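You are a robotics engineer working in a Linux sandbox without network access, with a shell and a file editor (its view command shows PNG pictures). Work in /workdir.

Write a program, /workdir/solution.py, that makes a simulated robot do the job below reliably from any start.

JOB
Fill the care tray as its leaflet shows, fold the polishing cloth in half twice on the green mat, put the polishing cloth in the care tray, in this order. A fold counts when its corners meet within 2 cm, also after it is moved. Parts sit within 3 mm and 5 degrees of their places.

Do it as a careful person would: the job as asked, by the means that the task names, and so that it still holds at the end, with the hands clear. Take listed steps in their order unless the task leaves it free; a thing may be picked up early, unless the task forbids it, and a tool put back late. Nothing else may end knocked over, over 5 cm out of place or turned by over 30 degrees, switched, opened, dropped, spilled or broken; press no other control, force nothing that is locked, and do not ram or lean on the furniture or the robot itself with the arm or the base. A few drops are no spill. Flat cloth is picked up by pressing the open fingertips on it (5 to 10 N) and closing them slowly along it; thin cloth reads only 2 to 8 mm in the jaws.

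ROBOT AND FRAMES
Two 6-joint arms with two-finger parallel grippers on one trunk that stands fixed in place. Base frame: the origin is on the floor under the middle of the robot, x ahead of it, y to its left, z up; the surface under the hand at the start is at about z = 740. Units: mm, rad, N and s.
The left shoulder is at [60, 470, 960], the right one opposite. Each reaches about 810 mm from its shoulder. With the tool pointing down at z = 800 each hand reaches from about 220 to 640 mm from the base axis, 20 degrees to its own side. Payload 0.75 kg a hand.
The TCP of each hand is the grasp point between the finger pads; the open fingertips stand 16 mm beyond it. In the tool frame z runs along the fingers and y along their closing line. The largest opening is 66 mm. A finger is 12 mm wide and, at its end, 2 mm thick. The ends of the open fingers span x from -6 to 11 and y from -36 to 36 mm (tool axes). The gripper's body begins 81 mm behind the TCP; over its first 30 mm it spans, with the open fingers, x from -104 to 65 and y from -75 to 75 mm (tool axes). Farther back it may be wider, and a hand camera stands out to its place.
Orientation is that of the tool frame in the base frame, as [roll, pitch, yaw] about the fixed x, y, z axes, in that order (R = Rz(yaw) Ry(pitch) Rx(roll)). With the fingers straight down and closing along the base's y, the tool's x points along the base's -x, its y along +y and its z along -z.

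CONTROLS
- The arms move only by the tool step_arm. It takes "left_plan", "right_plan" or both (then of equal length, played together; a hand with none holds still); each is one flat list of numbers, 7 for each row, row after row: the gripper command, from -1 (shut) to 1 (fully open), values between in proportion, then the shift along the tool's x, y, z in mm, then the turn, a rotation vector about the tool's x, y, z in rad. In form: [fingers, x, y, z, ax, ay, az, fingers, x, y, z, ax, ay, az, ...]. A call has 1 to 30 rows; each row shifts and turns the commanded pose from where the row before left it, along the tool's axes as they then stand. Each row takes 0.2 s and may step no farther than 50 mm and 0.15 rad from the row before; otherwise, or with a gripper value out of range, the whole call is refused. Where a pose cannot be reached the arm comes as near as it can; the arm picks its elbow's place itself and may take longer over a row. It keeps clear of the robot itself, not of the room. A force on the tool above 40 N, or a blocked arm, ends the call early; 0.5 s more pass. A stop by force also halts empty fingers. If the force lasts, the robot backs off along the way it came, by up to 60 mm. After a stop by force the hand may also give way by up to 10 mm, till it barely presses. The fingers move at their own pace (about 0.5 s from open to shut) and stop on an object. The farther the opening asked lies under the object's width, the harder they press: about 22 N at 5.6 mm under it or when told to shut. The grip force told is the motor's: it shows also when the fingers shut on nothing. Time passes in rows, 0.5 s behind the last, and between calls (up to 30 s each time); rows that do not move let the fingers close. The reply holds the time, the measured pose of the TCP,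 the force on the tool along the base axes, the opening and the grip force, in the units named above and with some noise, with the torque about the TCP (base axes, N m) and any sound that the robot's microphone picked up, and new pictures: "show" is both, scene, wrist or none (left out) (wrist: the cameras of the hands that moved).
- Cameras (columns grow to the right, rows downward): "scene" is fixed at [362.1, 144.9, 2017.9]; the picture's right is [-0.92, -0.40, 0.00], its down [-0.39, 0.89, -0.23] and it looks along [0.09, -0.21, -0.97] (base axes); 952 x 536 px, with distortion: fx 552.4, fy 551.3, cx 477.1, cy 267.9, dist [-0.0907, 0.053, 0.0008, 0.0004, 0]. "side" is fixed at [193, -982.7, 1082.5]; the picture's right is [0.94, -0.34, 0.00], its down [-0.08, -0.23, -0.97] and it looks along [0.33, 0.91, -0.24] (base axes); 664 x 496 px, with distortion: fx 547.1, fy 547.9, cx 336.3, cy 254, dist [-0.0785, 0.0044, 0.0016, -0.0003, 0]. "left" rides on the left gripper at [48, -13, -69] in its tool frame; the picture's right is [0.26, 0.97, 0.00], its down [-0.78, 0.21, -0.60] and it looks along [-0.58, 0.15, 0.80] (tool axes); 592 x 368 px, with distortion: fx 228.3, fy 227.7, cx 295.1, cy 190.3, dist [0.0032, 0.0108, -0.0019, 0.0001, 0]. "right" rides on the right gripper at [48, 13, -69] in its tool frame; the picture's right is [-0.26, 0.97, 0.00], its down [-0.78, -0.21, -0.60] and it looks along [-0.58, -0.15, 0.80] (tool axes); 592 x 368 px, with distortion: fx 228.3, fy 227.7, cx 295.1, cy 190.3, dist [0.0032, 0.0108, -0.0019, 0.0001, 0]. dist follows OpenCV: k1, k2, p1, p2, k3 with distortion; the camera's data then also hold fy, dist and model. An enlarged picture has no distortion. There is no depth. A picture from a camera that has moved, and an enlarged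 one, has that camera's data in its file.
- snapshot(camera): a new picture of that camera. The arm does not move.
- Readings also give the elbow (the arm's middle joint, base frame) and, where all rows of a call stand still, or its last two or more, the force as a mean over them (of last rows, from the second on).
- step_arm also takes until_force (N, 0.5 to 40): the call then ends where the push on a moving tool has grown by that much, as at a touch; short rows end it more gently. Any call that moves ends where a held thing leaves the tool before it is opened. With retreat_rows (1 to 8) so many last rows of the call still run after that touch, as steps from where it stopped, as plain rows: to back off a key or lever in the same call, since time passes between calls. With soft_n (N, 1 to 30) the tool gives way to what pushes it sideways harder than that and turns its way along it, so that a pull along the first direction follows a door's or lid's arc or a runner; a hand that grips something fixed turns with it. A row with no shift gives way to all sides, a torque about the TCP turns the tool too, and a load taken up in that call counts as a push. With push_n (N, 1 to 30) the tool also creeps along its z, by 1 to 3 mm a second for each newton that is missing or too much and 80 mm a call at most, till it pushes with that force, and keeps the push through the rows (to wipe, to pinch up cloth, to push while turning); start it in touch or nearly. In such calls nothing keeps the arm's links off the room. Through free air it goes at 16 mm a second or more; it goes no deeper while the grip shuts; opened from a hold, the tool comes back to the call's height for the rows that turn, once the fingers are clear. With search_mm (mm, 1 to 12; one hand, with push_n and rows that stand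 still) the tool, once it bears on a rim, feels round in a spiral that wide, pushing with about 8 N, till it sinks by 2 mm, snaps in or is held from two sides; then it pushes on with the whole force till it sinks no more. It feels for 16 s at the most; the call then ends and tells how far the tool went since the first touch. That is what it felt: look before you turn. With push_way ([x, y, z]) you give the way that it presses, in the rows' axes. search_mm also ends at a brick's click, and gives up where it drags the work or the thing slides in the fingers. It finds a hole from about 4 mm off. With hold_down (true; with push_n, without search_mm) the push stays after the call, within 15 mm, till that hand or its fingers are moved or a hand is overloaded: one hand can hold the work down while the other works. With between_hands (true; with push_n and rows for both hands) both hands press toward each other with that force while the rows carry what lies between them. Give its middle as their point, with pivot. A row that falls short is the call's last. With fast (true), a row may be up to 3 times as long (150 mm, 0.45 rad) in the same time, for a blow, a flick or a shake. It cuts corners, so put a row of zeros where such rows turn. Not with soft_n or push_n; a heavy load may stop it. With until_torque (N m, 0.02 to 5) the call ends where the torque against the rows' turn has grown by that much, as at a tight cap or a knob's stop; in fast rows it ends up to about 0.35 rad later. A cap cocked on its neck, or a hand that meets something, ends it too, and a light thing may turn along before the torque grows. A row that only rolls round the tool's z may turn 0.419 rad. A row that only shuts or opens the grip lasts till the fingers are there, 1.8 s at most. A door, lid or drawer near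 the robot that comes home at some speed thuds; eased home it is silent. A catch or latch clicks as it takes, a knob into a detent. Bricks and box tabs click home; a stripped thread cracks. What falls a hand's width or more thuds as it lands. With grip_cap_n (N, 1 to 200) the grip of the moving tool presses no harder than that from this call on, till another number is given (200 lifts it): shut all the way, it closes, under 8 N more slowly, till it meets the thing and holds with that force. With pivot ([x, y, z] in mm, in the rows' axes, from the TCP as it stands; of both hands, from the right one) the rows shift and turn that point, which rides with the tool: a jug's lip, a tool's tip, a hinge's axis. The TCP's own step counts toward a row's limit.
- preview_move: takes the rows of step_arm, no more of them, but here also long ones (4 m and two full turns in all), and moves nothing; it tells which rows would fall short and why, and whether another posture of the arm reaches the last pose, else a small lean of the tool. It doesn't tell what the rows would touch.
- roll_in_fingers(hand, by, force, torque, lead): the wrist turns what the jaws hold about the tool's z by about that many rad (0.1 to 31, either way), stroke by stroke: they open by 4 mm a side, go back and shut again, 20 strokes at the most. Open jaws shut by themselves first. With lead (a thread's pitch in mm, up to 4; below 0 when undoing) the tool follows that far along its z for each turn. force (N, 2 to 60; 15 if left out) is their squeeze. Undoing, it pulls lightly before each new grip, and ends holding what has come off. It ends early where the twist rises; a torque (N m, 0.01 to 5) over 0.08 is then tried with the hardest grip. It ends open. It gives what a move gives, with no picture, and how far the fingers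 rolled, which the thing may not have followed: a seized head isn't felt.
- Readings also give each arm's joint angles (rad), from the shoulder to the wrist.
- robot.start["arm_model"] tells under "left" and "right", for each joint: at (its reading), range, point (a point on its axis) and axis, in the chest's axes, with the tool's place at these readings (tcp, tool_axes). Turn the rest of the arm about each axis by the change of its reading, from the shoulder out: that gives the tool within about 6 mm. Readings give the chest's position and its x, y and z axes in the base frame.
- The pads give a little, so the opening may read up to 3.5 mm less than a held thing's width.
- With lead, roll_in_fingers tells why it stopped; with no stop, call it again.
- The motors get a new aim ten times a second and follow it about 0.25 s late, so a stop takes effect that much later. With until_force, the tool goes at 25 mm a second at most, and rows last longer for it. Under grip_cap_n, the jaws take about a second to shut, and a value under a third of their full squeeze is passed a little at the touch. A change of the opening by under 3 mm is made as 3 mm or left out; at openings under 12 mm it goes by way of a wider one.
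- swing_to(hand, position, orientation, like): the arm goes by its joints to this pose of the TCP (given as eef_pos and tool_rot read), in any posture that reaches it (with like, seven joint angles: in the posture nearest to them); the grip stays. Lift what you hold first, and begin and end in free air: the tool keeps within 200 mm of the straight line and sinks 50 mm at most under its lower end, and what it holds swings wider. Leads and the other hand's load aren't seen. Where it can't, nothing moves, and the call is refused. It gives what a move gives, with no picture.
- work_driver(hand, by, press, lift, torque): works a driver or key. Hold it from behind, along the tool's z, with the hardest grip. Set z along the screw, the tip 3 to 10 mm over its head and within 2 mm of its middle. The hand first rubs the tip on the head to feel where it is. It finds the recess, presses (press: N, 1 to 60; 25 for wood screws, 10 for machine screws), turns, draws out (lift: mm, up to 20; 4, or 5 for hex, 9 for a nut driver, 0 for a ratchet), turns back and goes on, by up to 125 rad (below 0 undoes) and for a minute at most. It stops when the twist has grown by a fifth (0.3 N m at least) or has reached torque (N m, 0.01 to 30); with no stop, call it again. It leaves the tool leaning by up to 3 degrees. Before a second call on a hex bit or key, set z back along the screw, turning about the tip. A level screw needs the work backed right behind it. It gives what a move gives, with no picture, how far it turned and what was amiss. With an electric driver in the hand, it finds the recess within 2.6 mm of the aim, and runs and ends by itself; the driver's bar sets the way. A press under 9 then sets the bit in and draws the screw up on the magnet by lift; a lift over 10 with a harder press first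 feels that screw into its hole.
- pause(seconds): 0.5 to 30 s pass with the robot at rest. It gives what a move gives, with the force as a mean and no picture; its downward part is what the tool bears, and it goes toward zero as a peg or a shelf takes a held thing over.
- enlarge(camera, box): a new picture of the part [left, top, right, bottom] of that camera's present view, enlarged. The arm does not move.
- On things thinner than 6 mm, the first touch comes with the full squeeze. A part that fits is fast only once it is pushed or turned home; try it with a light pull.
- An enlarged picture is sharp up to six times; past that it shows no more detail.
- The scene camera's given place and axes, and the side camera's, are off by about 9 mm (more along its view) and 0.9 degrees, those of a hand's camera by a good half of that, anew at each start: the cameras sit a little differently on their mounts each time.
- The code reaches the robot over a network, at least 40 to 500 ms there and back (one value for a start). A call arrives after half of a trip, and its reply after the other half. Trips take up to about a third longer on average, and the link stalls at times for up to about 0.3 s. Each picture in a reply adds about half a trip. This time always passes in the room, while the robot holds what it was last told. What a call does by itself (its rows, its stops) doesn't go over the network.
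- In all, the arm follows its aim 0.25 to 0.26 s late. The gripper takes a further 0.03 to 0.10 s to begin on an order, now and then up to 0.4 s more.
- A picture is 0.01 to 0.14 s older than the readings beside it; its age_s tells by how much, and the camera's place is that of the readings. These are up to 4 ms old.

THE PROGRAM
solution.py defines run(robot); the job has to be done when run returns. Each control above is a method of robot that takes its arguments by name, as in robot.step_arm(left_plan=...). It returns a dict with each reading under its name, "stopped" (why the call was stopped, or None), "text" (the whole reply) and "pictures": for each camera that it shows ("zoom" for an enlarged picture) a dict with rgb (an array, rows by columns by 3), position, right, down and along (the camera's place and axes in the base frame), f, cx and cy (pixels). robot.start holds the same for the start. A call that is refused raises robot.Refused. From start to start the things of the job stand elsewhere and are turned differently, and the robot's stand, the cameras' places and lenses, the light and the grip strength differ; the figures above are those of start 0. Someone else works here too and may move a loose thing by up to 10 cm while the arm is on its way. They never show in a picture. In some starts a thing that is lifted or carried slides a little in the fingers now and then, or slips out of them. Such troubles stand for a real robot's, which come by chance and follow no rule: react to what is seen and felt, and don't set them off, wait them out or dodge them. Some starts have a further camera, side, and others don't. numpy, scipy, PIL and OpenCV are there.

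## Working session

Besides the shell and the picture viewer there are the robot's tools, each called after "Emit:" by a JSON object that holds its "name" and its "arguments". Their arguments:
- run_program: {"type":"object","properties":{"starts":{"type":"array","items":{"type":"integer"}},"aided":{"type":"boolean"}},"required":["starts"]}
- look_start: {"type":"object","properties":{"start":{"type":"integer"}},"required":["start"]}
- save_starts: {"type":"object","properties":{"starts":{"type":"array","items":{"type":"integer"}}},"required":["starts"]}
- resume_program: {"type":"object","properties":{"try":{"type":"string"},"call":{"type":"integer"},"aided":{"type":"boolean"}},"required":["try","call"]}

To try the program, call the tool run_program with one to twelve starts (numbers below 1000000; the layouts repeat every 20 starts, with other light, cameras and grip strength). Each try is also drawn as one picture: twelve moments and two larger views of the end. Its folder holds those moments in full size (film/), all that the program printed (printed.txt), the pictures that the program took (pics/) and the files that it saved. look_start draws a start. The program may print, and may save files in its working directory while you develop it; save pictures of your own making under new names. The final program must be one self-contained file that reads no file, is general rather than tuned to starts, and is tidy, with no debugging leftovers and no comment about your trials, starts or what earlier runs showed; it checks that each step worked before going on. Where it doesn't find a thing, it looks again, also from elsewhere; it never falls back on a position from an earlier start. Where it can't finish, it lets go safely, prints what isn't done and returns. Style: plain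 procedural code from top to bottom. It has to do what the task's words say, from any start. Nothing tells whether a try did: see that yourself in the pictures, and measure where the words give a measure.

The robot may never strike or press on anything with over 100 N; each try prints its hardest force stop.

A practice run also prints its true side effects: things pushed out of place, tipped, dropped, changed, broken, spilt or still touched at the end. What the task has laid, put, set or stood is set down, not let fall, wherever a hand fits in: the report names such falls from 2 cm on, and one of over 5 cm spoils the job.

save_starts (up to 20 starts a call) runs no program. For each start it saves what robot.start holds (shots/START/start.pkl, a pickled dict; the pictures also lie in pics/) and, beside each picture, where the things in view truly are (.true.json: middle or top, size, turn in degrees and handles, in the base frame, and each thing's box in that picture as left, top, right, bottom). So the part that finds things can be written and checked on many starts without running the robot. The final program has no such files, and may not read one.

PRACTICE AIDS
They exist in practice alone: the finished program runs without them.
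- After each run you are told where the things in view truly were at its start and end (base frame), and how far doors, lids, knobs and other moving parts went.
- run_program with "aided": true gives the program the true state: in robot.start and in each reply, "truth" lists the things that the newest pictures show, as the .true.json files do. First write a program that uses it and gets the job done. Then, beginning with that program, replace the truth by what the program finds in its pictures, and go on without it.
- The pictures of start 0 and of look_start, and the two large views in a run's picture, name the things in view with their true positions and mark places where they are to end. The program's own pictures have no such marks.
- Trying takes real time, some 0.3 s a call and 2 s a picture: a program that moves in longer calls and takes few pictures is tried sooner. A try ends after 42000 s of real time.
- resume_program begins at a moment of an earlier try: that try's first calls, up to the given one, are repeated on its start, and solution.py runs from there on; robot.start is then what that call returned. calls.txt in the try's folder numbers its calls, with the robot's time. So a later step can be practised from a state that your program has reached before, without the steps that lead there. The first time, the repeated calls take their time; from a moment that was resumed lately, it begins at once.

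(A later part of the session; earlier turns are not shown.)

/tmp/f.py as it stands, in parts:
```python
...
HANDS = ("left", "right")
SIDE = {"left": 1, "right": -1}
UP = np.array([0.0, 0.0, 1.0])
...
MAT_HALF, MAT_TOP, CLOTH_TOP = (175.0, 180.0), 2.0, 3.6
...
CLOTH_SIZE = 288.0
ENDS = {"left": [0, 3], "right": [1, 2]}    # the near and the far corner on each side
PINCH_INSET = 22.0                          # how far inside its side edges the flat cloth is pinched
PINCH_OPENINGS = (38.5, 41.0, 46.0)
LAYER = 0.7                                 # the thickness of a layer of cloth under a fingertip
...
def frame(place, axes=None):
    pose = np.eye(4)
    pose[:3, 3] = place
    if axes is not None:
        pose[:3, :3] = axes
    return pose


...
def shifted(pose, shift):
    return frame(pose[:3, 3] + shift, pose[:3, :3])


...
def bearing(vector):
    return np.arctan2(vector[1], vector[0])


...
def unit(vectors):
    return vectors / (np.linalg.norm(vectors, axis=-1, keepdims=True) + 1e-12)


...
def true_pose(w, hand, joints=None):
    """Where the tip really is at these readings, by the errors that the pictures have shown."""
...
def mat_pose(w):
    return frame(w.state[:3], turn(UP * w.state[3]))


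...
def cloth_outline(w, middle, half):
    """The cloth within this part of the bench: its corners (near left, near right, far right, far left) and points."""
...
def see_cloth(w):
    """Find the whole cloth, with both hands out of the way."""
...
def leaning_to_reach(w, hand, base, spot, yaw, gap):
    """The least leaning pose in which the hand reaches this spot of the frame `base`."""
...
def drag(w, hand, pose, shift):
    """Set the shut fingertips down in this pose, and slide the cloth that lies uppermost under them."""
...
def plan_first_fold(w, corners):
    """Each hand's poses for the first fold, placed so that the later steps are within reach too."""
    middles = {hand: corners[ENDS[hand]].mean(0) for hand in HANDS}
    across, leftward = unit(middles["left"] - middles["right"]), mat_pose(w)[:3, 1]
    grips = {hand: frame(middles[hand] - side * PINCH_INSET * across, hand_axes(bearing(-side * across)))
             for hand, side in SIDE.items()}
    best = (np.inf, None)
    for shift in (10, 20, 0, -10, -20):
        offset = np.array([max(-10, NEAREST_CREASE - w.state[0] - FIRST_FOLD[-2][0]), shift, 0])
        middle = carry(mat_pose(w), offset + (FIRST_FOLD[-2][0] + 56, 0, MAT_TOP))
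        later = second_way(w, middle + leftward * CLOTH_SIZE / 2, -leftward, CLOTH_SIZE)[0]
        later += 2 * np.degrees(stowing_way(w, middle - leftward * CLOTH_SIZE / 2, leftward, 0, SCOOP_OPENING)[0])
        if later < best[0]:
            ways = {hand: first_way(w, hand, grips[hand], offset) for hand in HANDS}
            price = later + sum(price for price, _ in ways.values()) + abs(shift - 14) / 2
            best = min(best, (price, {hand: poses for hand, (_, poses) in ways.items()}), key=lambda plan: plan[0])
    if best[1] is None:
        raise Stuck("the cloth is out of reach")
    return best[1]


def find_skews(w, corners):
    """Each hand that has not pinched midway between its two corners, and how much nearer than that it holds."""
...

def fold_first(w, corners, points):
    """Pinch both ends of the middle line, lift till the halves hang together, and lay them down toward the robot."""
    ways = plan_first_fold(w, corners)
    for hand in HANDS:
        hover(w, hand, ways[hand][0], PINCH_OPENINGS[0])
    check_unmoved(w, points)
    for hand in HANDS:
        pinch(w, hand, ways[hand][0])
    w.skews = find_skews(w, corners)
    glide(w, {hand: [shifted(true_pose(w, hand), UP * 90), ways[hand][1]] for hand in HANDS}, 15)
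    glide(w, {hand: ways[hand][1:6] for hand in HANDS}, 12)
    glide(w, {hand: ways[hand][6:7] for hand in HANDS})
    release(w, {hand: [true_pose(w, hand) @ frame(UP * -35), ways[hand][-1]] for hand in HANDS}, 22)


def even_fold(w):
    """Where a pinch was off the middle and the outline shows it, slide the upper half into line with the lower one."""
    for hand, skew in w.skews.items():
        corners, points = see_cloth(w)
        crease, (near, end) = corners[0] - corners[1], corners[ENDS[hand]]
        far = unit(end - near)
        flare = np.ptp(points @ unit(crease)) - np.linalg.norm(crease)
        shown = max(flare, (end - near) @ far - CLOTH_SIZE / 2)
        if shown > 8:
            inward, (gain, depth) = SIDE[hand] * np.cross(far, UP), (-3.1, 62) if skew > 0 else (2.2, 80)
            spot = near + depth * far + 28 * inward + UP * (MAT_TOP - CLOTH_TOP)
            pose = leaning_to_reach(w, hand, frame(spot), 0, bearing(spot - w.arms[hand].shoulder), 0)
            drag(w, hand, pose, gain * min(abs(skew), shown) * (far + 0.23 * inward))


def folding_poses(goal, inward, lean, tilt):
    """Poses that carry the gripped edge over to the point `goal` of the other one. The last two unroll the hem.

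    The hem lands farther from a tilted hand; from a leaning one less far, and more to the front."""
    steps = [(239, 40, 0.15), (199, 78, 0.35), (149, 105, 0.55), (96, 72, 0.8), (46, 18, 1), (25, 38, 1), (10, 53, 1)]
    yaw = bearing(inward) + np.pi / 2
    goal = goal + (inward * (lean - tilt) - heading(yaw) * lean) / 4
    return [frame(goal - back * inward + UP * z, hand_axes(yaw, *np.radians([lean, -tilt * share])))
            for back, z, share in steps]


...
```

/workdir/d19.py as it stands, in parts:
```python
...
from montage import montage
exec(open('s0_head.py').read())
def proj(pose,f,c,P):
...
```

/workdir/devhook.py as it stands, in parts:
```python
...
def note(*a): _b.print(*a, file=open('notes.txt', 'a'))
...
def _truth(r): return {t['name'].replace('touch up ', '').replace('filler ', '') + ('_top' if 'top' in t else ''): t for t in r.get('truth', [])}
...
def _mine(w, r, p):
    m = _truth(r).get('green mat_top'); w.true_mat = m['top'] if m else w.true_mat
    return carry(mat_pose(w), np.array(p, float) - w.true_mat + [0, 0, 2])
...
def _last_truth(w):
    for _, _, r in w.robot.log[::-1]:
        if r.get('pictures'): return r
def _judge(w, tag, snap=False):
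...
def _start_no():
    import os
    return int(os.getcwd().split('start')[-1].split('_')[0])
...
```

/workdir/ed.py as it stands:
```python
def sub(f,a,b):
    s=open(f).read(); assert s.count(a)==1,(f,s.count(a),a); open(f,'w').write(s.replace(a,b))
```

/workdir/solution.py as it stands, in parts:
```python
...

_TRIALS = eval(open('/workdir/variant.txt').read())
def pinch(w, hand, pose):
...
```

```bash
cd /workdir && for d in runs/132_start*; do echo $d; grep -h -E "skews|EVEN|drawn|FOLD1|FOLD2|BAY|lifted|SETBACK" $d/notes.txt | cut -c1-110 | tr '\n' ';' | sed 's/  */ /g' | cut -c1-900; echo; done; sed -n 258,275p s6_cloth.py; grep -n "skews" s*.py; cat force.py
```

```text
runs/132_start640
 skews [-14.5 1.1] lengths [223. 252.];FOLD1 gaps 15 5 [15, -3, -1] [1, -4, -2] top 764.0; lifted 4.0 33;FOLD1 gaps 20 5 [17, 7, -8] [1, -5, -2] top 782.0;FOLD2 worst 34 from FR: NR [1, -6, -2] NL [-16, -3, 7] FL [-30, -11, 10] top 766.0; lifted 3.6 33;BAY worst 35 from FR: NR [3, 3, -1] NL [-14, 10, 6] FL [-29, -3, 12] top 762.0;

runs/132_start648
SETBACK the white stick does not sit in its hole 261; skews [-6.8 -0.2] lengths [235. 249.];FOLD1 gaps 17 9 [15, -7, -3] [-1, -9, -2] top 757.0;EVEN left skew -6.8 flare 12.8 depth 140; drawn [15. -3.] [15.2 -2.7 -0.2] z 2.8;FOLD1 gaps 3 7 [2, -2, -2] [0, -7, -2] top 751.0; lifted 4.2 33;FOLD1 gaps 11 7 [0, -4, -10] [0, -7, -2] top 787.0;FOLD2 worst 16 from FR: NR [0, -8, -2] NL [-7, -3, 12] FL [-10, -11, 3] top 764.0; drawn [ 8. -3.] [ 7.5 -5.5 1. ] z 5.6;FOLD2 sq16 worst 16 from FR: NR [0, -6, -2] NL [-2, -2, 13] FL [-10, -10, 3] top 764.0; lifted 3.5 33;BAY worst 16 from FR: NR [0, 0, -2] NL [3, 4, 13] FL [-4, -3, 2] top 762.0;

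runs/132_start667
 skews [-0.7 2.5] lengths [252. 249.];FOLD1 gaps 2 5 [-2, 1, -1] [-3, 3, -2] top 766.0; lifted 5.1 29;FOLD1 gaps 5 4 [-3, 1, -4] [-3, 1, -2] top 787.0;FOLD2 worst 15 from FR: NR [-4, 1, -2] NL [-3, 9, 11] FL [-1, 3, 3] top 761.0; lifted 4.3 29;BAY worst 13 from FR: NR [1, 5, -1] NL [0, 11, 6] FL [-2, 3, 4] top 760.0;

runs/132_start673
SETBACK the polish tin slipped out of the left hand 61; skews [ -1.4 -16.1] lengths [254. 249.];FOLD1 gaps 14 33 [-1, 14, -2] [29, 16, 2] top 756.0;EVEN right skew -16.1 flare 14.5 depth 152; drawn [31. 10.] [31. 12.3 0. ] z 2.3;FOLD1 gaps 14 6 [-1, 14, -2] [-5, -4, -1] top 763.0; lifted 2.9 28;SETBACK the left hand may hold only the upper layer 353;SETBACK the left hand did not get the cloth 372;SETBACK the left hand did not get the cloth 395; lifted 3.2 28;FOLD1 gaps 43 5 [-7, 23, -36] [-4, -3, -1] top 802.0;FOLD2 worst 23 from FR: NR [-4, -3, -1] NL [-11, 17, 7] FL [-5, 13, 3] top 762.0; drawn [ 2. -19.] [ -5.1 -14.4 -2.2] z 7.1; drawn [ 2. -19.] [ -4.1 -15.6 -2.4] z 7.1; drawn [ 2. -19.] [ 12.5 -30.6 -0.7] z 7.1;FOLD2 sq16 worst 17 from FR: NR [-6, 9, -1] NL [2, 4, 7] FL [10, 5, 4] top 760.0;SETBACK the right hand did not get the cloth 458;SETBACK the right hand did not get the cloth

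runs/132_start680
 skews [11.4 1.4] lengths [253. 250.];FOLD1 gaps 33 17 [-30, 14, 0] [2, 17, 0] top 756.0;EVEN left skew 11.4 flare 16.8 depth 158; drawn [-32. 9.] [-24.2 13.5 -5.2] z 8.4; drawn [-32. 9.] [-27.8 12.9 -5.3] z 8.4;FOLD1 gaps 5 3 [-5, 0, 0] [-3, 0, -1] top 756.0; lifted 4.1 29;FOLD2 worst 19 from FR: NR [-2, -1, -1] NL [-14, -3, 13] FL [-7, -8, 8] top 765.0; drawn [7. 1.] [ 7.9 3.3 -0.1] z 5.2;FOLD2 sq16 worst 14 from FR: NR [-2, -1, -1] NL [-6, 2, 12] FL [-6, -7, 9] top 764.0; lifted 3.7 29;BAY worst 9 from FR: NR [0, 4, -2] NL [2, 5, 7] FL [0, -1, 4] top 760.0;

runs/132_start685
SETBACK the polish tin slipped out of the left hand 61; skews [14.8 -0.5] lengths [249. 250.];FOLD1 gaps 33 15 [-30, 13, 0] [1, 15, 0] top 756.0;EVEN left skew 14.8 flare 12.1 depth 158; drawn [-38. 10.] [-35.7 12.5 -0.4] z 2.7;FOLD1 gaps 12 4 [-12, -1, 0] [-3, 0, -2] top 757.0; lifted 5.0 33;FOLD1 gaps 15 5 [-14, -5, 4] [-4, -2, -1] top 783.0;FOLD2 worst 20 from FR: NR [-5, -2, -2] NL [-17, 7, 8] FL [1, 3, 5] top 777.0; drawn [11. -6.] [ 6.7 -5. 0.4] z 5.1; drawn [11. -6.] [11.1 -5.2 0.3] z 5.1;FOLD2 sq16 worst 19 from FR: NR [-5, -1, -2] NL [0, 6, 9] FL [12, 4, 5] top 767.0; lifted 7.6 17;BAY worst 20 from FR: NR [-4, 2, -2] NL [5, 11, 7] FL [14, 8, 3] top 769.0;

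runs/132_start695
 skews [12.3 -0.5] lengths [250. 249.];FOLD1 gaps 33 15 [-29, 15, 0] [1, 15, -1] top 756.0;EVEN left skew 12.3 flare 16.9 depth 155; drawn [-34. 9.] [-29.9 10.6 -0.1] z 2.6; drawn [-34. 9.] [-32.6 10.3 -0.2] z 2.6;FOLD1 gaps 12 5 [-12, 2, 0] [-2, 4, -1] top 756.0; lifted 2.9 28;SETBACK the left hand may hold only the upper layer 351; lifted 2.7 28;FOLD1 gaps 18 4 [-16, -7, -4] [-2, 3, -1] top 810.0;FOLD2 worst 24 from FR: NR [-2, 3, -2] NL [-17, 3, 16] FL [-1, -5, 5] top 776.0; drawn [ 8. -5.] [ 0.3 -0.1 -1.9] z 7.2; drawn [ 8. -5.] [ 7.5 -5.6 -1.6] z 7.2;FOLD2 sq16 worst 14 from FR: NR [-2, 3, -2] NL [-7, -3, 10] FL [0, -5, 5] top 772.0; lifted 4.2 28;BAY worst 15 from FR: NR [-10, -1, -1] NL [-5, 5, 7] FL [2, 2, 7] top 772.0;

runs/132_start701


def drag(w, hand, pose, shift):
    """Set the shut fingertips down in this pose, and slide the cloth that lies uppermost under them."""
    w.arms[hand].gap = 0.0
    travel(w, hand, shifted(pose, UP * 22))
    glide(w, {hand: [shifted(pose, UP * 14)]}, 4)
    glide(w, {hand: [pose]}, 3, until_force=3)
    first = true_pose(w, hand)  # DEV
    goal, stroke = true_pose(w, hand)[:3, 3] + shift, shift + 4 * unit(shift) + 2 * mat_pose(w)[:3, 0]
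    for _ in range(3):
        glide(w, {hand: [shifted(true_pose(w, hand), stroke)]}, 3, **pressing(w, hand, 2.0))
        note('   drawn', shift[:2].round(), (true_pose(w, hand) - first)[:3, 3].round(1), 'z', round(first[2, 3] - bench_z(w) - MAT_TOP, 1))
        stroke = (goal - true_pose(w, hand)[:3, 3]) * [1, 1, 0]
        if stroke @ unit(shift) < 2.5:
            break
    glide(w, {hand: [shifted(true_pose(w, hand), UP * 30)]}, 8)


s3_survey.py:15:        skews={},                   # how far off the middle a hand has pinched the flat cloth
s6_cloth.py:335:def find_skews(w, corners):
s6_cloth.py:339:    skews = {hand: (drawn_in[ENDS[hand]].mean(0) - true_pose(w, hand)[:3, 3]) @ far for hand in HANDS}
s6_cloth.py:340:    note('   skews', np.round(list(skews.values()), 1), 'lengths', ((drawn_in[[3, 2]] - drawn_in[[0, 1]]) @ far).round())
s6_cloth.py:342:    return {hand: skew for hand, skew in skews.items() if in_view[hand] and not -5 < skew < 6.5}
s6_cloth.py:353:    w.skews = find_skews(w, corners)
s6_cloth.py:364:    for hand, skew in w.skews.items():
solution.py:687:        skews={},                   # how far off the middle a hand has pinched the flat cloth
solution.py:1959:def find_skews(w, corners):
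solution.py:1963:    skews = {hand: (drawn_in[ENDS[hand]].mean(0) - true_pose(w, hand)[:3, 3]) @ far for hand in HANDS}
solution.py:1964:    note('   skews', np.round(list(skews.values()), 1), 'lengths', ((drawn_in[[3, 2]] - drawn_in[[0, 1]]) @ far).round())
solution.py:1966:    return {hand: skew for hand, skew in skews.items() if in_view[hand] and not -5 < skew < 6.5}
solution.py:1977:    w.skews = find_skews(w, corners)
solution.py:1988:    for hand, skew in w.skews.items():
solution.py:2279:    vars(w).setdefault('first_look', w.lenses['scene']); vars(w).setdefault('scooped_again', False); vars(w).setdefault('skews', {}); vars(w).setdefault('unfoldings', 0); vars(w).setdefault('squared', False); vars(w).setdefault('casts', {}); vars(w).setdefault('misses', [])

_pinch = pinch
def pinch(w, hand, pose):
    k = _start_no() // 20 % 4
    if hand == HANDS[k % 2]:
        pose = shifted(pose, mat_pose(w)[:3, 0] * (11, -9)[k // 2]); note('FORCED offset', hand, (11, -9)[k // 2])
    _pinch(w, hand, pose)
```

```bash
cd /workdir && python3 - <<'E'
from ed import sub
t=open('s6_cloth.py').read()
a=t.index('def find_skews'); b=t.index('def fold_first')
t=t[:a]+'''def pinched_far(w, corners):
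    """The hands that have pinched the cloth well beyond the middle between their two corners."""
    far = unit(corners[[3, 2]].mean(0) - corners[[0, 1]].mean(0))
    drawn_in, _ = cloth_outline(w, corners.mean(0), (175, 175))
    note('   skews', np.round([(drawn_in[ENDS[hand]].mean(0) - true_pose(w, hand)[:3, 3]) @ far for hand in HANDS], 1), 'lengths', ((drawn_in[[3, 2]] - drawn_in[[0, 1]]) @ far).round())
    return [hand for hand in HANDS if (true_pose(w, hand)[:3, 3] - drawn_in[ENDS[hand]].mean(0)) @ far > 8.5]


'''+t[b:]
a=t.index('def even_fold'); b=t.index('def folding_poses')
t=t[:a]+'''def jutting_corner(points, end, far, inward):
    """How far behind this far corner of the strip the other half's corner juts out of the outline, or 0."""
    back, out = ((end - points) @ np.c_[far, inward]).T
    lags = np.arange(5, 56)
    widths = np.array([out[np.abs(back - lag) < 1].max(initial=-CLOTH_SIZE) for lag in lags])
    steps = widths[7:] - widths[:-7]
    return lags[7 + steps.argmax()] if steps.max() > 1.6 else 0


def even_fold(w):
    """Where the two halves end apart, slide the upper one into line with the lower one; back, if they draw apart."""
    corners, points = see_cloth(w)
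    for hand in HANDS:
        upper_short, last_lag = hand in w.pinched_far, np.inf
        for _ in range(2):
            near, end = corners[ENDS[hand]]
            far = unit(end - near)
            inward = SIDE[hand] * np.cross(far, UP)
            lag = jutting_corner(points, end, far, inward)
            note('EVEN', hand, 'lag', lag, 'short', upper_short)
            if lag < 14:
                break
            upper_short, last_lag = upper_short != (lag > last_lag + 3), lag
            gain, depth = (0.9, 80) if upper_short else (-1.3, 62)
            spot = near + depth * far + 28 * inward + UP * (MAT_TOP - CLOTH_TOP)
            pose = leaning_to_reach(w, hand, frame(spot), 0, bearing(spot - w.arms[hand].shoulder), 0)
            drag(w, hand, pose, gain * min(lag, 33) * (far + 0.23 * inward))
            corners, points = see_cloth(w)
            _judge(w, 'FOLD1')


'''+t[b:]
open('s6_cloth.py','w').write(t)
sub('s6_cloth.py','w.skews = find_skews(w, corners)','w.pinched_far = pinched_far(w, corners)')
sub('s3_survey.py','skews={},                   # how far off the middle a hand has pinched the flat cloth','pinched_far=[],             # the hands that have pinched the flat cloth beyond its middle')
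sub('s6_cloth.py','''    middles = {hand: corners[ENDS[hand]].mean(0) for hand in HANDS}
    across, leftward = unit(middles["left"] - middles["right"]), mat_pose(w)[:3, 1]
''','''    ahead, leftward = mat_pose(w)[:3, :2].T
    middles = {hand: corners[ENDS[hand]].mean(0) + PINCH_AHEAD * ahead for hand in HANDS}
    across = unit(middles["left"] - middles["right"])
''')
sub('s0_head.py','''PINCH_OPENINGS =''','''PINCH_AHEAD = 2.3                           # and how far beyond its middle, as the fingers close toward the robot
PINCH_OPENINGS =''')
open('force.py','w').write('''
_pinch = pinch
_FORCED = eval(open('/workdir/variant.txt').read())
def pinch(w, hand, pose):
    if not hasattr(w, 'C0'): r = _last_truth(w); w.C0 = _mine(w, r, _truth(r)['polishing cloth']['own_corners'])
    a, b = w.C0[ENDS[hand]]; by = _FORCED.get(_start_no(), (0, 0))[hand == 'right']
    _pinch(w, hand, shifted(pose, mat_pose(w)[:3, 0] * by))
    note('PIN', hand, 'forced', by, 'aim', round(float((pose[:3, 3] - (a + b) / 2) @ unit(b - a)), 1), 'end', round(float((true_pose(w, hand)[:3, 3] - (a + b) / 2) @ unit(b - a)), 1))
''')
open('variant.txt','w').write(repr({780:(-7,3),781:(3,-7),782:(-7,-3),783:(-3,-7),784:(7,3),785:(3,7),786:(-3,3),787:(3,-3),788:(-3,3),789:(3,-3),790:(-3,-3),791:(3,3)}))
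E
sed -i "s/vars(w).setdefault('skews', {})/vars(w).setdefault('pinched_far', [])/" devhook.py
python3 final.py /tmp/f.py && ./build.sh r1.py force.py && python3 -c "import ast;ast.parse(open('solution.py').read())" && cat tt.sh
```

```text
unused top: []
2155 lines; longest 120
#!/bin/bash
# compact whole-job summary
cd /workdir; n=$(ls runs | tail -1 | cut -d_ -f1); for d in runs/${1:-$n}_*; do
echo -n "${d##*start} seat$(grep -c 'checkpoint step[2-8] ' $d/notes.txt) "
grep -E 'FOLD|swept|lifted|BAY|SETBACK|overhang|layers|limit|!! short' $d/notes.txt | sed -E 's/ top [0-9.]+//; s/from FR: //; s/swept \[ *(\S+) +(\S+) *\].*/sw\2/; s/(FOLD1) gaps ([0-9]+ [0-9]+).*/F1 \2/; s/, /,/g; s/carry: lean ([0-9]+).0 overhang/| oh/; s/lifted /l/; s/SETBACK the /!/; s/SETBACK /!/; s/worst //; s/layers.*shift (\[.*\]) apart/sh\1 ap/; s/!! [0-9]+ stopped.*limit.*/FORCE/; s/!! short.*/SHORT/; s/FOLD2/F2/; s/N[RL] |FL //g' | tr '\n' ' ' | tr -s ' '; grep -E "Error|Stopped|could not" $d/printed.txt | cut -c1-120 | tr '\n' ' '; echo; done
```

Emit:
{"name": "run_program", "arguments": {"starts": [780,781,782,783,784,785,786,787,788,789,790,791], "aided": true}}

```text
start 780: the program ran to its end; ended at 737 s after 366 calls; force stops 0; side effects: none; picture: runs/136_start780/film.png
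truly, at the start (base frame, mm): polish tin middle [408.0, 77.0, 759.0], turned 51.0 degrees; oil bottle middle [417.0, 250.0, 784.0], turned 156.0 degrees; wax brush middle [477.0, 109.0, 781.0], turned 90.0 degrees; beech touch up pen middle [550.0, 120.0, 792.0], turned -90.0 degrees; white touch up pen middle [550.0, 200.0, 792.0], turned -90.0 degrees; beech filler stick middle [453.0, 163.0, 770.0], turned -41.0 degrees; white filler stick middle [630.0, 123.0, 770.0], turned 21.0 degrees; polishing cloth middle [532.0, -113.0, 744.0], its own corners [[380.0, 14.0, 743.0], [398.0, -263.0, 743.0], [683.0, -231.0, 743.0], [668.0, 24.0, 743.0]], 94% lying open; green mat top [520.0, -115.0, 742.0], turned -90.0 degrees; care tray top [576.0, -420.0, 744.0], turned -90.0 degrees; care tray middle [520.0, -420.0, 755.0], turned -90.0 degrees
truly, at the end (base frame, mm): polish tin middle [397.0, -355.0, 764.0], turned 22.0 degrees; oil bottle middle [446.0, -401.0, 790.0], turned 98.0 degrees; wax brush middle [382.0, -415.0, 787.0], turned 24.0 degrees; beech touch up pen middle [449.0, -456.0, 794.0], turned -117.0 degrees; white touch up pen middle [450.0, -501.0, 794.0], turned -126.0 degrees; beech filler stick middle [394.0, -456.0, 776.0], turned -90.0 degrees; white filler stick middle [394.0, -500.0, 776.0], turned -90.0 degrees; polishing cloth middle [570.0, -429.0, 749.0], its own corners [[633.0, -493.0, 752.0], [638.0, -501.0, 745.0], [640.0, -501.0, 747.0], [626.0, -501.0, 752.0]], 27% lying open; green mat top [520.0, -115.0, 742.0], turned -90.0 degrees; care tray top [575.0, -420.0, 744.0], turned -90.0 degrees; riser side middle [415.0, -730.0, 780.0], turned 90.0 degrees; riser divider middle [485.0, -730.0, 780.0], turned 90.0 degrees;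 care tray middle [519.0, -420.0, 755.0], turned -90.0 degrees; riser side middle [555.0, -730.0, 780.0], turned 90.0 degrees
The parts and the folded cloth are in the tray.
cpu 42.3

start 781: the program ran to its end; ended at 620 s after 255 calls; force stops 0; side effects: none; picture: runs/136_start781/film.png
truly, at the start (base frame, mm): polish tin middle [390.0, 226.0, 758.0], turned -56.0 degrees; oil bottle middle [627.0, 172.0, 784.0], turned 140.0 degrees; wax brush middle [643.0, 236.0, 781.0], turned -105.0 degrees; beech touch up pen middle [500.0, 170.0, 792.0], turned -90.0 degrees; white touch up pen middle [500.0, 250.0, 792.0], turned -90.0 degrees; beech filler stick middle [301.0, 187.0, 770.0], turned 121.0 degrees; white filler stick middle [412.0, 150.0, 770.0], turned -106.0 degrees; polishing cloth middle [482.0, -29.0, 744.0], its own corners [[330.0, 98.0, 743.0], [348.0, -179.0, 743.0], [633.0, -147.0, 743.0], [618.0, 108.0, 743.0]], 94% lying open; green mat top [470.0, -65.0, 742.0], turned -90.0 degrees; care tray top [526.0, -370.0, 744.0], turned -90.0 degrees; care tray middle [470.0, -370.0, 755.0], turned -90.0 degrees; small drawer box middle [570.0, 530.0, 762.0], turned -90.0 degrees
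truly, at the end (base frame, mm): polish tin middle [375.0, 131.0, 765.0], turned -59.0 degrees; oil bottle middle [627.0, 172.0, 784.0], turned 140.0 degrees; wax brush middle [643.0, 236.0, 781.0], turned -105.0 degrees; beech touch up pen middle [500.0, 170.0, 792.0], turned -90.0 degrees; white touch up pen middle [500.0, 250.0, 792.0], turned -90.0 degrees; beech filler stick middle [301.0, 187.0, 770.0], turned 121.0 degrees; white filler stick middle [438.0, 161.0, 752.0], turned -91.0 degrees; polishing cloth middle [482.0, -29.0, 744.0], its own corners [[330.0, 98.0, 743.0], [348.0, -179.0, 743.0], [633.0, -147.0, 743.0], [618.0, 108.0, 743.0]], 94% lying open; green mat top [470.0, -65.0, 742.0], turned -90.0 degrees; care tray top [526.0, -370.0, 744.0], turned -90.0 degrees; riser side middle [365.0, -680.0, 780.0], turned 90.0 degrees; riser divider middle [435.0, -680.0, 780.0], turned 90.0 degrees; riser side middle [505.0, -680.0, 780.0], turned 90.0 degrees; care tray middle [470.0, -370.0, 755.0], turned -90.0 degrees; small drawer box middle [570.0, 530.0, 762.0], turned -90.0 degrees
Trying again: the polish tin slipped out of the left hand.
Trying again: the polish tin is not where it was.
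Trying again: the polish tin is not where it was.
Trying again: the polish tin slipped out of the left hand.
Trying again: the left hand did not get the polish tin.
Trying again: the polish tin is not where it was.
Trying again: the polish tin is not where it was.
Trying again: the polish tin is not where it was.
Stopped: a step failed 8 times. Not done: putting the polish tin in the tray, putting the wax brush in the tray, putting the oil bottle in the tray, putting the beech pen in the tray, putting the white pen in the tray, putting the beech stick in the tray, putting the white stick in the tray, checking the filled tray, folding the cloth once, evening out that fold, folding it a second time, squaring its corners, putting it in the tray.
cpu 235.9

start 782: the program ran to its end; ended at 735 s after 367 calls; force stops 0; side effects: none; picture: runs/136_start782/film.png
truly, at the start (base frame, mm): polish tin middle [659.0, 257.0, 758.0], turned -84.0 degrees; oil bottle middle [430.0, 317.0, 784.0], turned -110.0 degrees; wax brush middle [576.0, 201.0, 781.0], turned 81.0 degrees; beech touch up pen middle [500.0, 220.0, 792.0], turned -90.0 degrees; white touch up pen middle [500.0, 300.0, 792.0], turned -90.0 degrees; beech filler stick middle [585.0, 294.0, 770.0], turned -67.0 degrees; white filler stick middle [360.0, 213.0, 770.0], turned 85.0 degrees; polishing cloth middle [479.0, -26.0, 745.0], its own corners [[321.0, 93.0, 743.0], [353.0, -183.0, 743.0], [636.0, -136.0, 743.0], [608.0, 118.0, 743.0]], 94% lying open; green mat top [470.0, -15.0, 742.0], turned -90.0 degrees; care tray top [526.0, -320.0, 744.0], turned -90.0 degrees; small drawer box middle [570.0, 580.0, 762.0], turned -90.0 degrees; care tray middle [470.0,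 -320.0, 755.0], turned -90.0 degrees
truly, at the end (base frame, mm): polish tin middle [348.0, -255.0, 764.0], turned -155.0 degrees; oil bottle middle [397.0, -299.0, 790.0], turned 174.0 degrees; wax brush middle [333.0, -315.0, 787.0], turned 34.0 degrees; beech touch up pen middle [400.0, -356.0, 794.0], turned -127.0 degrees; white touch up pen middle [400.0, -400.0, 794.0], turned -129.0 degrees; beech filler stick middle [345.0, -356.0, 776.0], turned -89.0 degrees; white filler stick middle [345.0, -400.0, 776.0], turned 89.0 degrees; polishing cloth middle [529.0, -329.0, 748.0], its own corners [[599.0, -388.0, 753.0], [601.0, -389.0, 745.0], [597.0, -395.0, 745.0], [599.0, -394.0, 752.0]], 26% lying open; green mat top [470.0, -15.0, 742.0], turned -90.0 degrees; care tray top [526.0, -320.0, 744.0], turned -90.0 degrees; riser side middle [365.0, -630.0, 780.0], turned 90.0 degrees; riser divider middle [435.0, -630.0, 780.0], turned 90.0 degrees; riser side middle [505.0, -630.0, 780.0], turned 90.0 degrees; care tray middle [470.0, -320.0, 755.0], turned -90.0 degrees; small drawer box middle [570.0, 580.0, 762.0], turned -90.0 degrees
The parts and the folded cloth are in the tray.
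cpu 42.1

start 783: the program ran to its end; ended at 849 s after 346 calls; force stops 0; side effects: none; picture: runs/136_start783/film.png
truly, at the start (base frame, mm): polish tin middle [368.0, 330.0, 758.0], turned -145.0 degrees; oil bottle middle [591.0, 291.0, 784.0], turned 178.0 degrees; wax brush middle [396.0, 414.0, 781.0], turned 82.0 degrees; beech touch up pen middle [500.0, 270.0, 792.0], turned -90.0 degrees; white touch up pen middle [500.0, 350.0, 792.0], turned -90.0 degrees; beech filler stick middle [426.0, 256.0, 770.0], turned -60.0 degrees; white filler stick middle [314.0, 255.0, 770.0], turned 44.0 degrees; polishing cloth middle [479.0, 44.0, 744.0], its own corners [[339.0, 185.0, 743.0], [331.0, -93.0, 743.0], [618.0, -88.0, 743.0], [627.0, 168.0, 743.0]], 94% lying open; green mat top [470.0, 35.0, 742.0], turned -90.0 degrees; care tray top [526.0, -270.0, 744.0], turned -90.0 degrees; small drawer box middle [570.0, 630.0, 762.0], turned -90.0 degrees; care tray middle [470.0, -270.0, 755.0], turned -90.0 degrees
truly, at the end (base frame, mm): polish tin middle [348.0, -205.0, 764.0], turned 169.0 degrees; oil bottle middle [396.0, -250.0, 790.0], turned 118.0 degrees; wax brush middle [332.0, -266.0, 787.0], turned -3.0 degrees; beech touch up pen middle [399.0, -305.0, 794.0], turned -146.0 degrees; white touch up pen middle [399.0, -350.0, 794.0], turned -131.0 degrees; beech filler stick middle [345.0, -307.0, 776.0], turned -90.0 degrees; white filler stick middle [345.0, -350.0, 776.0], turned 90.0 degrees; polishing cloth middle [523.0, -277.0, 748.0], its own corners [[588.0, -344.0, 750.0], [585.0, -349.0, 745.0], [586.0, -352.0, 747.0], [586.0, -349.0, 749.0]], 25% lying open; green mat top [470.0, 35.0,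 742.0], turned -90.0 degrees; care tray top [526.0, -270.0, 744.0], turned -90.0 degrees; riser side middle [365.0, -580.0, 780.0], turned 90.0 degrees; riser divider middle [435.0, -580.0, 780.0], turned 90.0 degrees; riser side middle [505.0, -580.0, 780.0], turned 90.0 degrees; small drawer box middle [570.0, 630.0, 762.0], turned -90.0 degrees; care tray middle [470.0, -270.0, 755.0], turned -90.0 degrees
The parts and the folded cloth are in the tray.
cpu 37.3

start 784: the program ran to its end; ended at 703 s after 268 calls; force stops 0; side effects: ck oil on the floor; picture: runs/136_start784/film.png
truly, at the start (base frame, mm): polish tin middle [411.0, 280.0, 758.0], turned -16.0 degrees; oil bottle middle [305.0, 204.0, 784.0], turned 141.0 degrees; wax brush middle [626.0, 303.0, 781.0], turned -102.0 degrees; beech touch up pen middle [500.0, 220.0, 792.0], turned -90.0 degrees; white touch up pen middle [500.0, 300.0, 792.0], turned -90.0 degrees; beech filler stick middle [534.0, 290.0, 770.0], turned -53.0 degrees; white filler stick middle [345.0, 358.0, 770.0], turned 68.0 degrees; polishing cloth middle [478.0, -18.0, 744.0], its own corners [[334.0, 118.0, 743.0], [335.0, -160.0, 743.0], [621.0, -145.0, 743.0], [622.0, 111.0, 743.0]], 94% lying open; green mat top [470.0, -15.0, 742.0], turned -90.0 degrees; care tray top [526.0, -320.0, 744.0], turned -90.0 degrees; care tray middle [470.0, -320.0, 755.0], turned -90.0 degrees
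truly, at the end (base frame, mm): polish tin middle [349.0, -254.0, 764.0], turned -63.0 degrees; oil bottle middle [323.0, -30.0, 16.0], turned -89.0 degrees; wax brush middle [333.0, -317.0, 787.0], turned -176.0 degrees; beech touch up pen middle [500.0, 220.0, 792.0], turned -90.0 degrees; white touch up pen middle [500.0, 300.0, 792.0], turned -90.0 degrees; beech filler stick middle [534.0, 290.0, 770.0], turned -53.0 degrees; white filler stick middle [345.0, 358.0, 770.0], turned 68.0 degrees; polishing cloth middle [478.0, -18.0, 744.0], its own corners [[334.0, 118.0, 743.0], [335.0, -160.0, 743.0], [621.0, -145.0, 743.0], [622.0, 111.0, 743.0]], 94% lying open; green mat top [470.0, -15.0, 742.0], turned -90.0 degrees; care tray top [526.0, -320.0, 744.0], turned -90.0 degrees; riser side middle [365.0, -630.0, 780.0], turned 90.0 degrees; riser divider middle [435.0, -630.0, 780.0], turned 90.0 degrees; riser side middle [505.0, -630.0, 780.0], turned 90.0 degrees; small drawer box middle [570.0, 580.0, 762.0], turned -90.0 degrees; care tray middle [470.0, -320.0, 755.0], turned -90.0 degrees
Trying again: the oil bottle slipped out of the left hand.
Trying again: the oil bottle seems to be out of reach.
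Trying again: the oil bottle is not where it was.
Trying again: the oil bottle is not where it was.
Trying again: the oil bottle is not where it was.
Stopped: the oil bottle was not found. Not done: putting the oil bottle in the tray, putting the beech pen in the tray, putting the white pen in the tray, putting the beech stick in the tray, putting the white stick in the tray, checking the filled tray, folding the cloth once, evening out that fold, folding it a second time, squaring its corners, putting it in the tray.
cpu 247.5

start 785: the program ran to its end; ended at 699 s after 357 calls; force stops 0; side effects: none; picture: runs/136_start785/film.png
truly, at the start (base frame, mm): polish tin middle [612.0, 318.0, 758.0], turned -7.0 degrees; oil bottle middle [294.0, 393.0, 784.0], turned -30.0 degrees; wax brush middle [376.0, 254.0, 781.0], turned -67.0 degrees; beech touch up pen middle [450.0, 220.0, 792.0], turned -90.0 degrees; white touch up pen middle [450.0, 300.0, 792.0], turned -90.0 degrees; beech filler stick middle [528.0, 281.0, 770.0], turned -44.0 degrees; white filler stick middle [427.0, 367.0, 770.0], turned -178.0 degrees; polishing cloth middle [425.0, -5.0, 744.0], its own corners [[283.0, 133.0, 743.0], [280.0, -144.0, 743.0], [566.0, -134.0, 743.0], [571.0, 121.0, 743.0]], 93% lying open; green mat top [420.0, -15.0, 742.0], turned -90.0 degrees; care tray middle [420.0, -320.0, 755.0], turned -90.0 degrees
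truly, at the end (base frame, mm): polish tin middle [297.0, -255.0, 764.0], turned -62.0 degrees; oil bottle middle [346.0, -300.0, 790.0], turned -78.0 degrees; wax brush middle [281.0, -315.0, 787.0], turned -141.0 degrees; beech touch up pen middle [348.0, -356.0, 794.0], turned -129.0 degrees; white touch up pen middle [349.0, -401.0, 794.0], turned -123.0 degrees; beech filler stick middle [294.0, -356.0, 776.0], turned -90.0 degrees; white filler stick middle [294.0, -401.0, 776.0], turned 90.0 degrees; polishing cloth middle [472.0, -328.0, 749.0], its own corners [[544.0, -389.0, 752.0], [537.0, -397.0, 745.0], [535.0, -399.0, 746.0], [541.0, -395.0, 750.0]], 26% lying open; green mat top [420.0, -15.0, 742.0], turned -90.0 degrees; care tray top [475.0, -320.0, 744.0], turned -90.0 degrees; riser side middle [315.0, -630.0, 780.0], turned 90.0 degrees; riser divider middle [385.0, -630.0, 780.0], turned 90.0 degrees; riser side middle [455.0, -630.0, 780.0], turned 90.0 degrees; small drawer box middle [520.0, 580.0, 762.0], turned -90.0 degrees; care tray middle [419.0, -320.0, 755.0], turned -90.0 degrees; riser back middle [615.0, -710.0, 780.0], turned -90.0 degrees
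The parts and the folded cloth are in the tray.
cpu 39.2

start 786: the program ran to its end; ended at 919 s after 391 calls; force stops 0; side effects: none; picture: runs/136_start786/film.png
truly, at the start (base frame, mm): polish tin middle [363.0, 207.0, 758.0], turned -30.0 degrees; oil bottle middle [640.0, 254.0, 784.0], turned -147.0 degrees; wax brush middle [442.0, 289.0, 781.0], turned -5.0 degrees; beech touch up pen middle [500.0, 220.0, 792.0], turned -90.0 degrees; white touch up pen middle [500.0, 300.0, 792.0], turned -90.0 degrees; beech filler stick middle [389.0, 284.0, 770.0], turned 134.0 degrees; white filler stick middle [299.0, 235.0, 770.0], turned 4.0 degrees; polishing cloth middle [462.0, 0.0, 744.0], its own corners [[311.0, 129.0, 743.0], [326.0, -149.0, 743.0], [612.0, -120.0, 743.0], [600.0, 136.0, 743.0]], 94% lying open; green mat top [470.0, -15.0, 742.0], turned -90.0 degrees; care tray top [526.0, -320.0, 744.0], turned -90.0 degrees; care tray middle [470.0, -320.0, 755.0], turned -90.0 degrees
truly, at the end (base frame, mm): polish tin middle [348.0, -254.0, 764.0], turned -64.0 degrees; oil bottle middle [397.0, -301.0, 790.0], turned 149.0 degrees; wax brush middle [332.0, -315.0, 787.0], turned -91.0 degrees; beech touch up pen middle [400.0, -355.0, 794.0], turned -135.0 degrees; white touch up pen middle [399.0, -401.0, 794.0], turned -150.0 degrees; beech filler stick middle [345.0, -357.0, 776.0], turned 90.0 degrees; white filler stick middle [345.0, -400.0, 776.0], turned 90.0 degrees; polishing cloth middle [524.0, -329.0, 749.0], its own corners [[588.0, -393.0, 755.0], [584.0, -402.0, 745.0], [587.0, -404.0, 747.0], [587.0, -401.0, 751.0]], 26% lying open; green mat top [470.0, -15.0, 742.0], turned -90.0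 degrees; care tray top [526.0, -320.0, 744.0], turned -90.0 degrees; riser side middle [365.0, -630.0, 780.0], turned 90.0 degrees; riser divider middle [435.0, -630.0, 780.0], turned 90.0 degrees; riser side middle [505.0, -630.0, 780.0], turned 90.0 degrees; care tray middle [470.0, -320.0, 755.0], turned -90.0 degrees; small drawer box middle [570.0, 580.0, 762.0], turned -90.0 degrees
The parts and the folded cloth are in the tray.
cpu 39.3

start 787: the program ran to its end; ended at 743 s after 384 calls; force stops 0; side effects: none; picture: runs/136_start787/film.png
truly, at the start (base frame, mm): polish tin middle [297.0, 352.0, 758.0], turned -122.0 degrees; oil bottle middle [494.0, 353.0, 784.0], turned -66.0 degrees; wax brush middle [674.0, 273.0, 781.0], turned -173.0 degrees; beech touch up pen middle [450.0, 270.0, 792.0], turned -90.0 degrees; white touch up pen middle [450.0, 350.0, 792.0], turned -90.0 degrees; beech filler stick middle [375.0, 408.0, 770.0], turned 78.0 degrees; white filler stick middle [296.0, 229.0, 770.0], turned 102.0 degrees; polishing cloth middle [425.0, 51.0, 744.0], its own corners [[266.0, 169.0, 743.0], [299.0, -107.0, 743.0], [582.0, -59.0, 743.0], [553.0, 196.0, 743.0]], 94% lying open; green mat top [420.0, 35.0, 742.0], turned -90.0 degrees; care tray top [476.0, -270.0, 744.0], turned -90.0 degrees; care tray middle [420.0, -270.0, 755.0], turned -90.0 degrees; small drawer box middle [520.0, 630.0, 762.0], turned -90.0 degrees; small drawer box middle [710.0, 630.0, 762.0], turned -90.0 degrees
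truly, at the end (base frame, mm): polish tin middle [298.0, -205.0, 764.0], turned 161.0 degrees; oil bottle middle [347.0, -249.0, 790.0], turned -147.0 degrees; wax brush middle [282.0, -266.0, 787.0], turned 107.0 degrees; beech touch up pen middle [351.0, -306.0, 794.0], turned -125.0 degrees; white touch up pen middle [349.0, -350.0, 794.0], turned -124.0 degrees; beech filler stick middle [295.0, -307.0, 776.0], turned 90.0 degrees; white filler stick middle [294.0, -350.0, 776.0], turned 90.0 degrees; polishing cloth middle [472.0, -270.0, 748.0], its own corners [[533.0, -335.0, 752.0], [524.0, -341.0, 745.0], [532.0, -347.0, 747.0], [529.0, -352.0, 750.0]], 27% lying open; green mat top [420.0, 35.0, 742.0], turned -90.0 degrees; care tray top [476.0, -270.0, 744.0], turned -90.0 degrees; riser side middle [315.0, -580.0, 780.0], turned 90.0 degrees; riser divider middle [385.0, -580.0, 780.0], turned 90.0 degrees; riser side middle [455.0, -580.0, 780.0], turned 90.0 degrees; small drawer box middle [520.0, 630.0, 762.0], turned -90.0 degrees; care tray middle [420.0, -270.0, 755.0], turned -90.0 degrees; riser back middle [615.0, -660.0, 780.0], turned -90.0 degrees
Trying again: the left hand may hold only the upper layer.
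The parts and the folded cloth are in the tray.
cpu 40.8

start 788: the program ran to its end; ended at 777 s after 355 calls; force stops 0; side effects: none; picture: runs/136_start788/film.png
truly, at the start (base frame, mm): polish tin middle [384.0, 371.0, 758.0], turned 94.0 degrees; oil bottle middle [541.0, 319.0, 784.0], turned -16.0 degrees; wax brush middle [461.0, 475.0, 781.0], turned 172.0 degrees; beech touch up pen middle [500.0, 320.0, 792.0], turned -90.0 degrees; white touch up pen middle [500.0, 400.0, 792.0], turned -90.0 degrees; beech filler stick middle [667.0, 292.0, 770.0], turned 77.0 degrees; white filler stick middle [645.0, 460.0, 770.0], turned -85.0 degrees; polishing cloth middle [481.0, 89.0, 744.0], its own corners [[327.0, 214.0, 743.0], [349.0, -63.0, 743.0], [634.0, -27.0, 743.0], [615.0, 228.0, 743.0]], 94% lying open; green mat top [470.0, 85.0, 742.0], turned -90.0 degrees; care tray top [526.0, -220.0, 744.0], turned -90.0 degrees; care tray middle [470.0, -220.0, 755.0], turned -90.0 degrees
truly, at the end (base frame, mm): polish tin middle [347.0, -155.0, 764.0], turned 11.0 degrees; oil bottle middle [396.0, -199.0, 790.0], turned -102.0 degrees; wax brush middle [333.0, -215.0, 787.0], turned 50.0 degrees; beech touch up pen middle [400.0, -255.0, 794.0], turned -142.0 degrees; white touch up pen middle [400.0, -300.0, 794.0], turned -151.0 degrees; beech filler stick middle [345.0, -256.0, 776.0], turned 91.0 degrees; white filler stick middle [345.0, -300.0, 776.0], turned -91.0 degrees; polishing cloth middle [523.0, -231.0, 748.0], its own corners [[588.0, -294.0, 750.0], [584.0, -305.0, 745.0], [583.0, -310.0, 746.0], [586.0, -298.0, 749.0]], 27% lying open; green mat top [470.0, 85.0, 742.0], turned -90.0 degrees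; care tray top [526.0, -220.0, 744.0], turned -90.0 degrees; riser side middle [365.0, -530.0, 780.0], turned 90.0 degrees; riser divider middle [435.0, -530.0, 780.0], turned 90.0 degrees; riser side middle [505.0, -530.0, 780.0], turned 90.0 degrees; small drawer box middle [570.0, 680.0, 762.0], turned -90.0 degrees
Trying again: the polish tin is not where it was.
The parts and the folded cloth are in the tray.
cpu 41.5

start 789: the program ran to its end; ended at 924 s after 378 calls; force stops 0; side effects: none; picture: runs/136_start789/film.png
truly, at the start (base frame, mm): polish tin middle [462.0, 392.0, 758.0], turned 62.0 degrees; oil bottle middle [323.0, 239.0, 784.0], turned -144.0 degrees; wax brush middle [681.0, 170.0, 781.0], turned -97.0 degrees; beech touch up pen middle [500.0, 220.0, 792.0], turned -90.0 degrees; white touch up pen middle [500.0, 300.0, 792.0], turned -90.0 degrees; beech filler stick middle [340.0, 293.0, 770.0], turned 137.0 degrees; white filler stick middle [430.0, 268.0, 770.0], turned -160.0 degrees; polishing cloth middle [475.0, -32.0, 744.0], its own corners [[315.0, 85.0, 743.0], [351.0, -190.0, 743.0], [633.0, -140.0, 743.0], [602.0, 114.0, 743.0]], 94% lying open; green mat top [470.0, -15.0, 742.0], turned -90.0 degrees; care tray top [526.0, -320.0, 744.0], turned -90.0 degrees; care tray middle [470.0, -320.0, 755.0], turned -90.0 degrees
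truly, at the end (base frame, mm): polish tin middle [348.0, -255.0, 764.0], turned 1.0 degrees; oil bottle middle [395.0, -301.0, 790.0], turned -163.0 degrees; wax brush middle [332.0, -315.0, 787.0], turned -132.0 degrees; beech touch up pen middle [401.0, -355.0, 794.0], turned -146.0 degrees; white touch up pen middle [400.0, -400.0, 794.0], turned -133.0 degrees; beech filler stick middle [346.0, -356.0, 776.0], turned 90.0 degrees; white filler stick middle [345.0, -400.0, 776.0], turned -92.0 degrees; polishing cloth middle [527.0, -328.0, 748.0], its own corners [[593.0, -393.0, 752.0], [584.0, -401.0, 745.0], [586.0, -403.0, 747.0], [589.0, -401.0, 750.0]], 26% lying open; green mat top [470.0, -15.0, 742.0], turned -90.0 degrees; care tray top [526.0, -320.0, 744.0], turned -90.0 degrees; riser side middle [365.0, -630.0, 780.0], turned 90.0 degrees; riser divider middle [435.0, -630.0, 780.0], turned 90.0 degrees; riser side middle [505.0, -630.0, 780.0], turned 90.0 degrees; care tray middle [470.0, -320.0, 755.0], turned -90.0 degrees; small drawer box middle [570.0, 580.0, 762.0], turned -90.0 degrees
Trying again: the left hand may hold only the upper layer.
The parts and the folded cloth are in the tray.
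cpu 44.6

start 790: the program ran to its end; ended at 806 s after 395 calls; force stops 0; side effects: none; picture: runs/136_start790/film.png
truly, at the start (base frame, mm): polish tin middle [328.0, 380.0, 758.0], turned -175.0 degrees; oil bottle middle [584.0, 407.0, 784.0], turned 143.0 degrees; wax brush middle [694.0, 265.0, 781.0], turned 14.0 degrees; beech touch up pen middle [500.0, 270.0, 792.0], turned -90.0 degrees; white touch up pen middle [500.0, 350.0, 792.0], turned -90.0 degrees; beech filler stick middle [383.0, 291.0, 770.0], turned -90.0 degrees; white filler stick middle [324.0, 458.0, 770.0], turned 32.0 degrees; polishing cloth middle [482.0, 60.0, 744.0], its own corners [[338.0, 196.0, 743.0], [339.0, -82.0, 743.0], [625.0, -67.0, 743.0], [626.0, 188.0, 743.0]], 95% lying open; green mat top [470.0, 35.0, 742.0], turned -90.0 degrees; care tray top [526.0, -270.0, 744.0], turned -90.0 degrees; care tray middle [470.0, -270.0, 755.0], turned -90.0 degrees; small drawer box middle [570.0, 630.0, 762.0], turned -90.0 degrees
truly, at the end (base frame, mm): polish tin middle [347.0, -204.0, 764.0], turned 150.0 degrees; oil bottle middle [397.0, -249.0, 790.0], turned 46.0 degrees; wax brush middle [332.0, -266.0, 787.0], turned -87.0 degrees; beech touch up pen middle [401.0, -305.0, 794.0], turned -143.0 degrees; white touch up pen middle [399.0, -350.0, 794.0], turned -132.0 degrees; beech filler stick middle [345.0, -306.0, 776.0], turned -89.0 degrees; white filler stick middle [345.0, -349.0, 776.0], turned -91.0 degrees; polishing cloth middle [518.0, -270.0, 748.0], its own corners [[587.0, -339.0, 752.0], [591.0, -326.0, 745.0], [591.0, -327.0, 747.0], [584.0, -347.0, 748.0]], 27% lying open; green mat top [470.0, 35.0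, 742.0], turned -90.0 degrees; care tray top [526.0, -270.0, 744.0], turned -90.0 degrees; riser side middle [365.0, -580.0, 780.0], turned 90.0 degrees; riser divider middle [435.0, -580.0, 780.0], turned 90.0 degrees; riser side middle [505.0, -580.0, 780.0], turned 90.0 degrees; small drawer box middle [570.0, 630.0, 762.0], turned -90.0 degrees; care tray middle [470.0, -270.0, 755.0], turned -90.0 degrees
Trying again: the left hand may hold only the upper layer.
The parts and the folded cloth are in the tray.
cpu 41.4

start 791: the program ran to its end; ended at 709 s after 352 calls; force stops 0; side effects: none; picture: runs/136_start791/film.png
truly, at the start (base frame, mm): polish tin middle [316.0, 386.0, 758.0], turned 70.0 degrees; oil bottle middle [511.0, 368.0, 784.0], turned 174.0 degrees; wax brush middle [648.0, 268.0, 781.0], turned -154.0 degrees; beech touch up pen middle [500.0, 220.0, 792.0], turned -90.0 degrees; white touch up pen middle [500.0, 300.0, 792.0], turned -90.0 degrees; beech filler stick middle [367.0, 216.0, 770.0], turned 123.0 degrees; white filler stick middle [295.0, 227.0, 770.0], turned -24.0 degrees; polishing cloth middle [469.0, -30.0, 744.0], its own corners [[320.0, 100.0, 743.0], [332.0, -177.0, 743.0], [617.0, -151.0, 743.0], [608.0, 104.0, 743.0]], 94% lying open; green mat top [470.0, -15.0, 742.0], turned -90.0 degrees; care tray top [526.0, -320.0, 744.0], turned -90.0 degrees; care tray middle [470.0, -320.0, 755.0], turned -90.0 degrees; small drawer box middle [570.0, 580.0, 762.0], turned -90.0 degrees
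truly, at the end (base frame, mm): polish tin middle [348.0, -255.0, 764.0], turned -6.0 degrees; oil bottle middle [397.0, -299.0, 790.0], turned 97.0 degrees; wax brush middle [332.0, -316.0, 787.0], turned 109.0 degrees; beech touch up pen middle [401.0, -355.0, 794.0], turned -125.0 degrees; white touch up pen middle [400.0, -400.0, 794.0], turned -133.0 degrees; beech filler stick middle [345.0, -356.0, 776.0], turned 90.0 degrees; white filler stick middle [346.0, -400.0, 776.0], turned -90.0 degrees; polishing cloth middle [525.0, -322.0, 748.0], its own corners [[592.0, -386.0, 752.0], [587.0, -388.0, 745.0], [588.0, -396.0, 746.0], [589.0, -392.0, 750.0]], 25% lying open; green mat top [470.0, -15.0, 742.0], turned -90.0 degrees; care tray top [527.0, -320.0, 744.0], turned -90.0 degrees; riser side middle [365.0, -630.0, 780.0], turned 90.0 degrees; riser divider middle [435.0, -630.0, 780.0], turned 90.0 degrees; riser side middle [505.0, -630.0, 780.0], turned 90.0 degrees; care tray middle [471.0, -320.0, 755.0], turned -90.0 degrees; small drawer box middle [570.0, 580.0, 762.0], turned -90.0 degrees
The parts and the folded cloth are in the tray.
cpu 39.4
```

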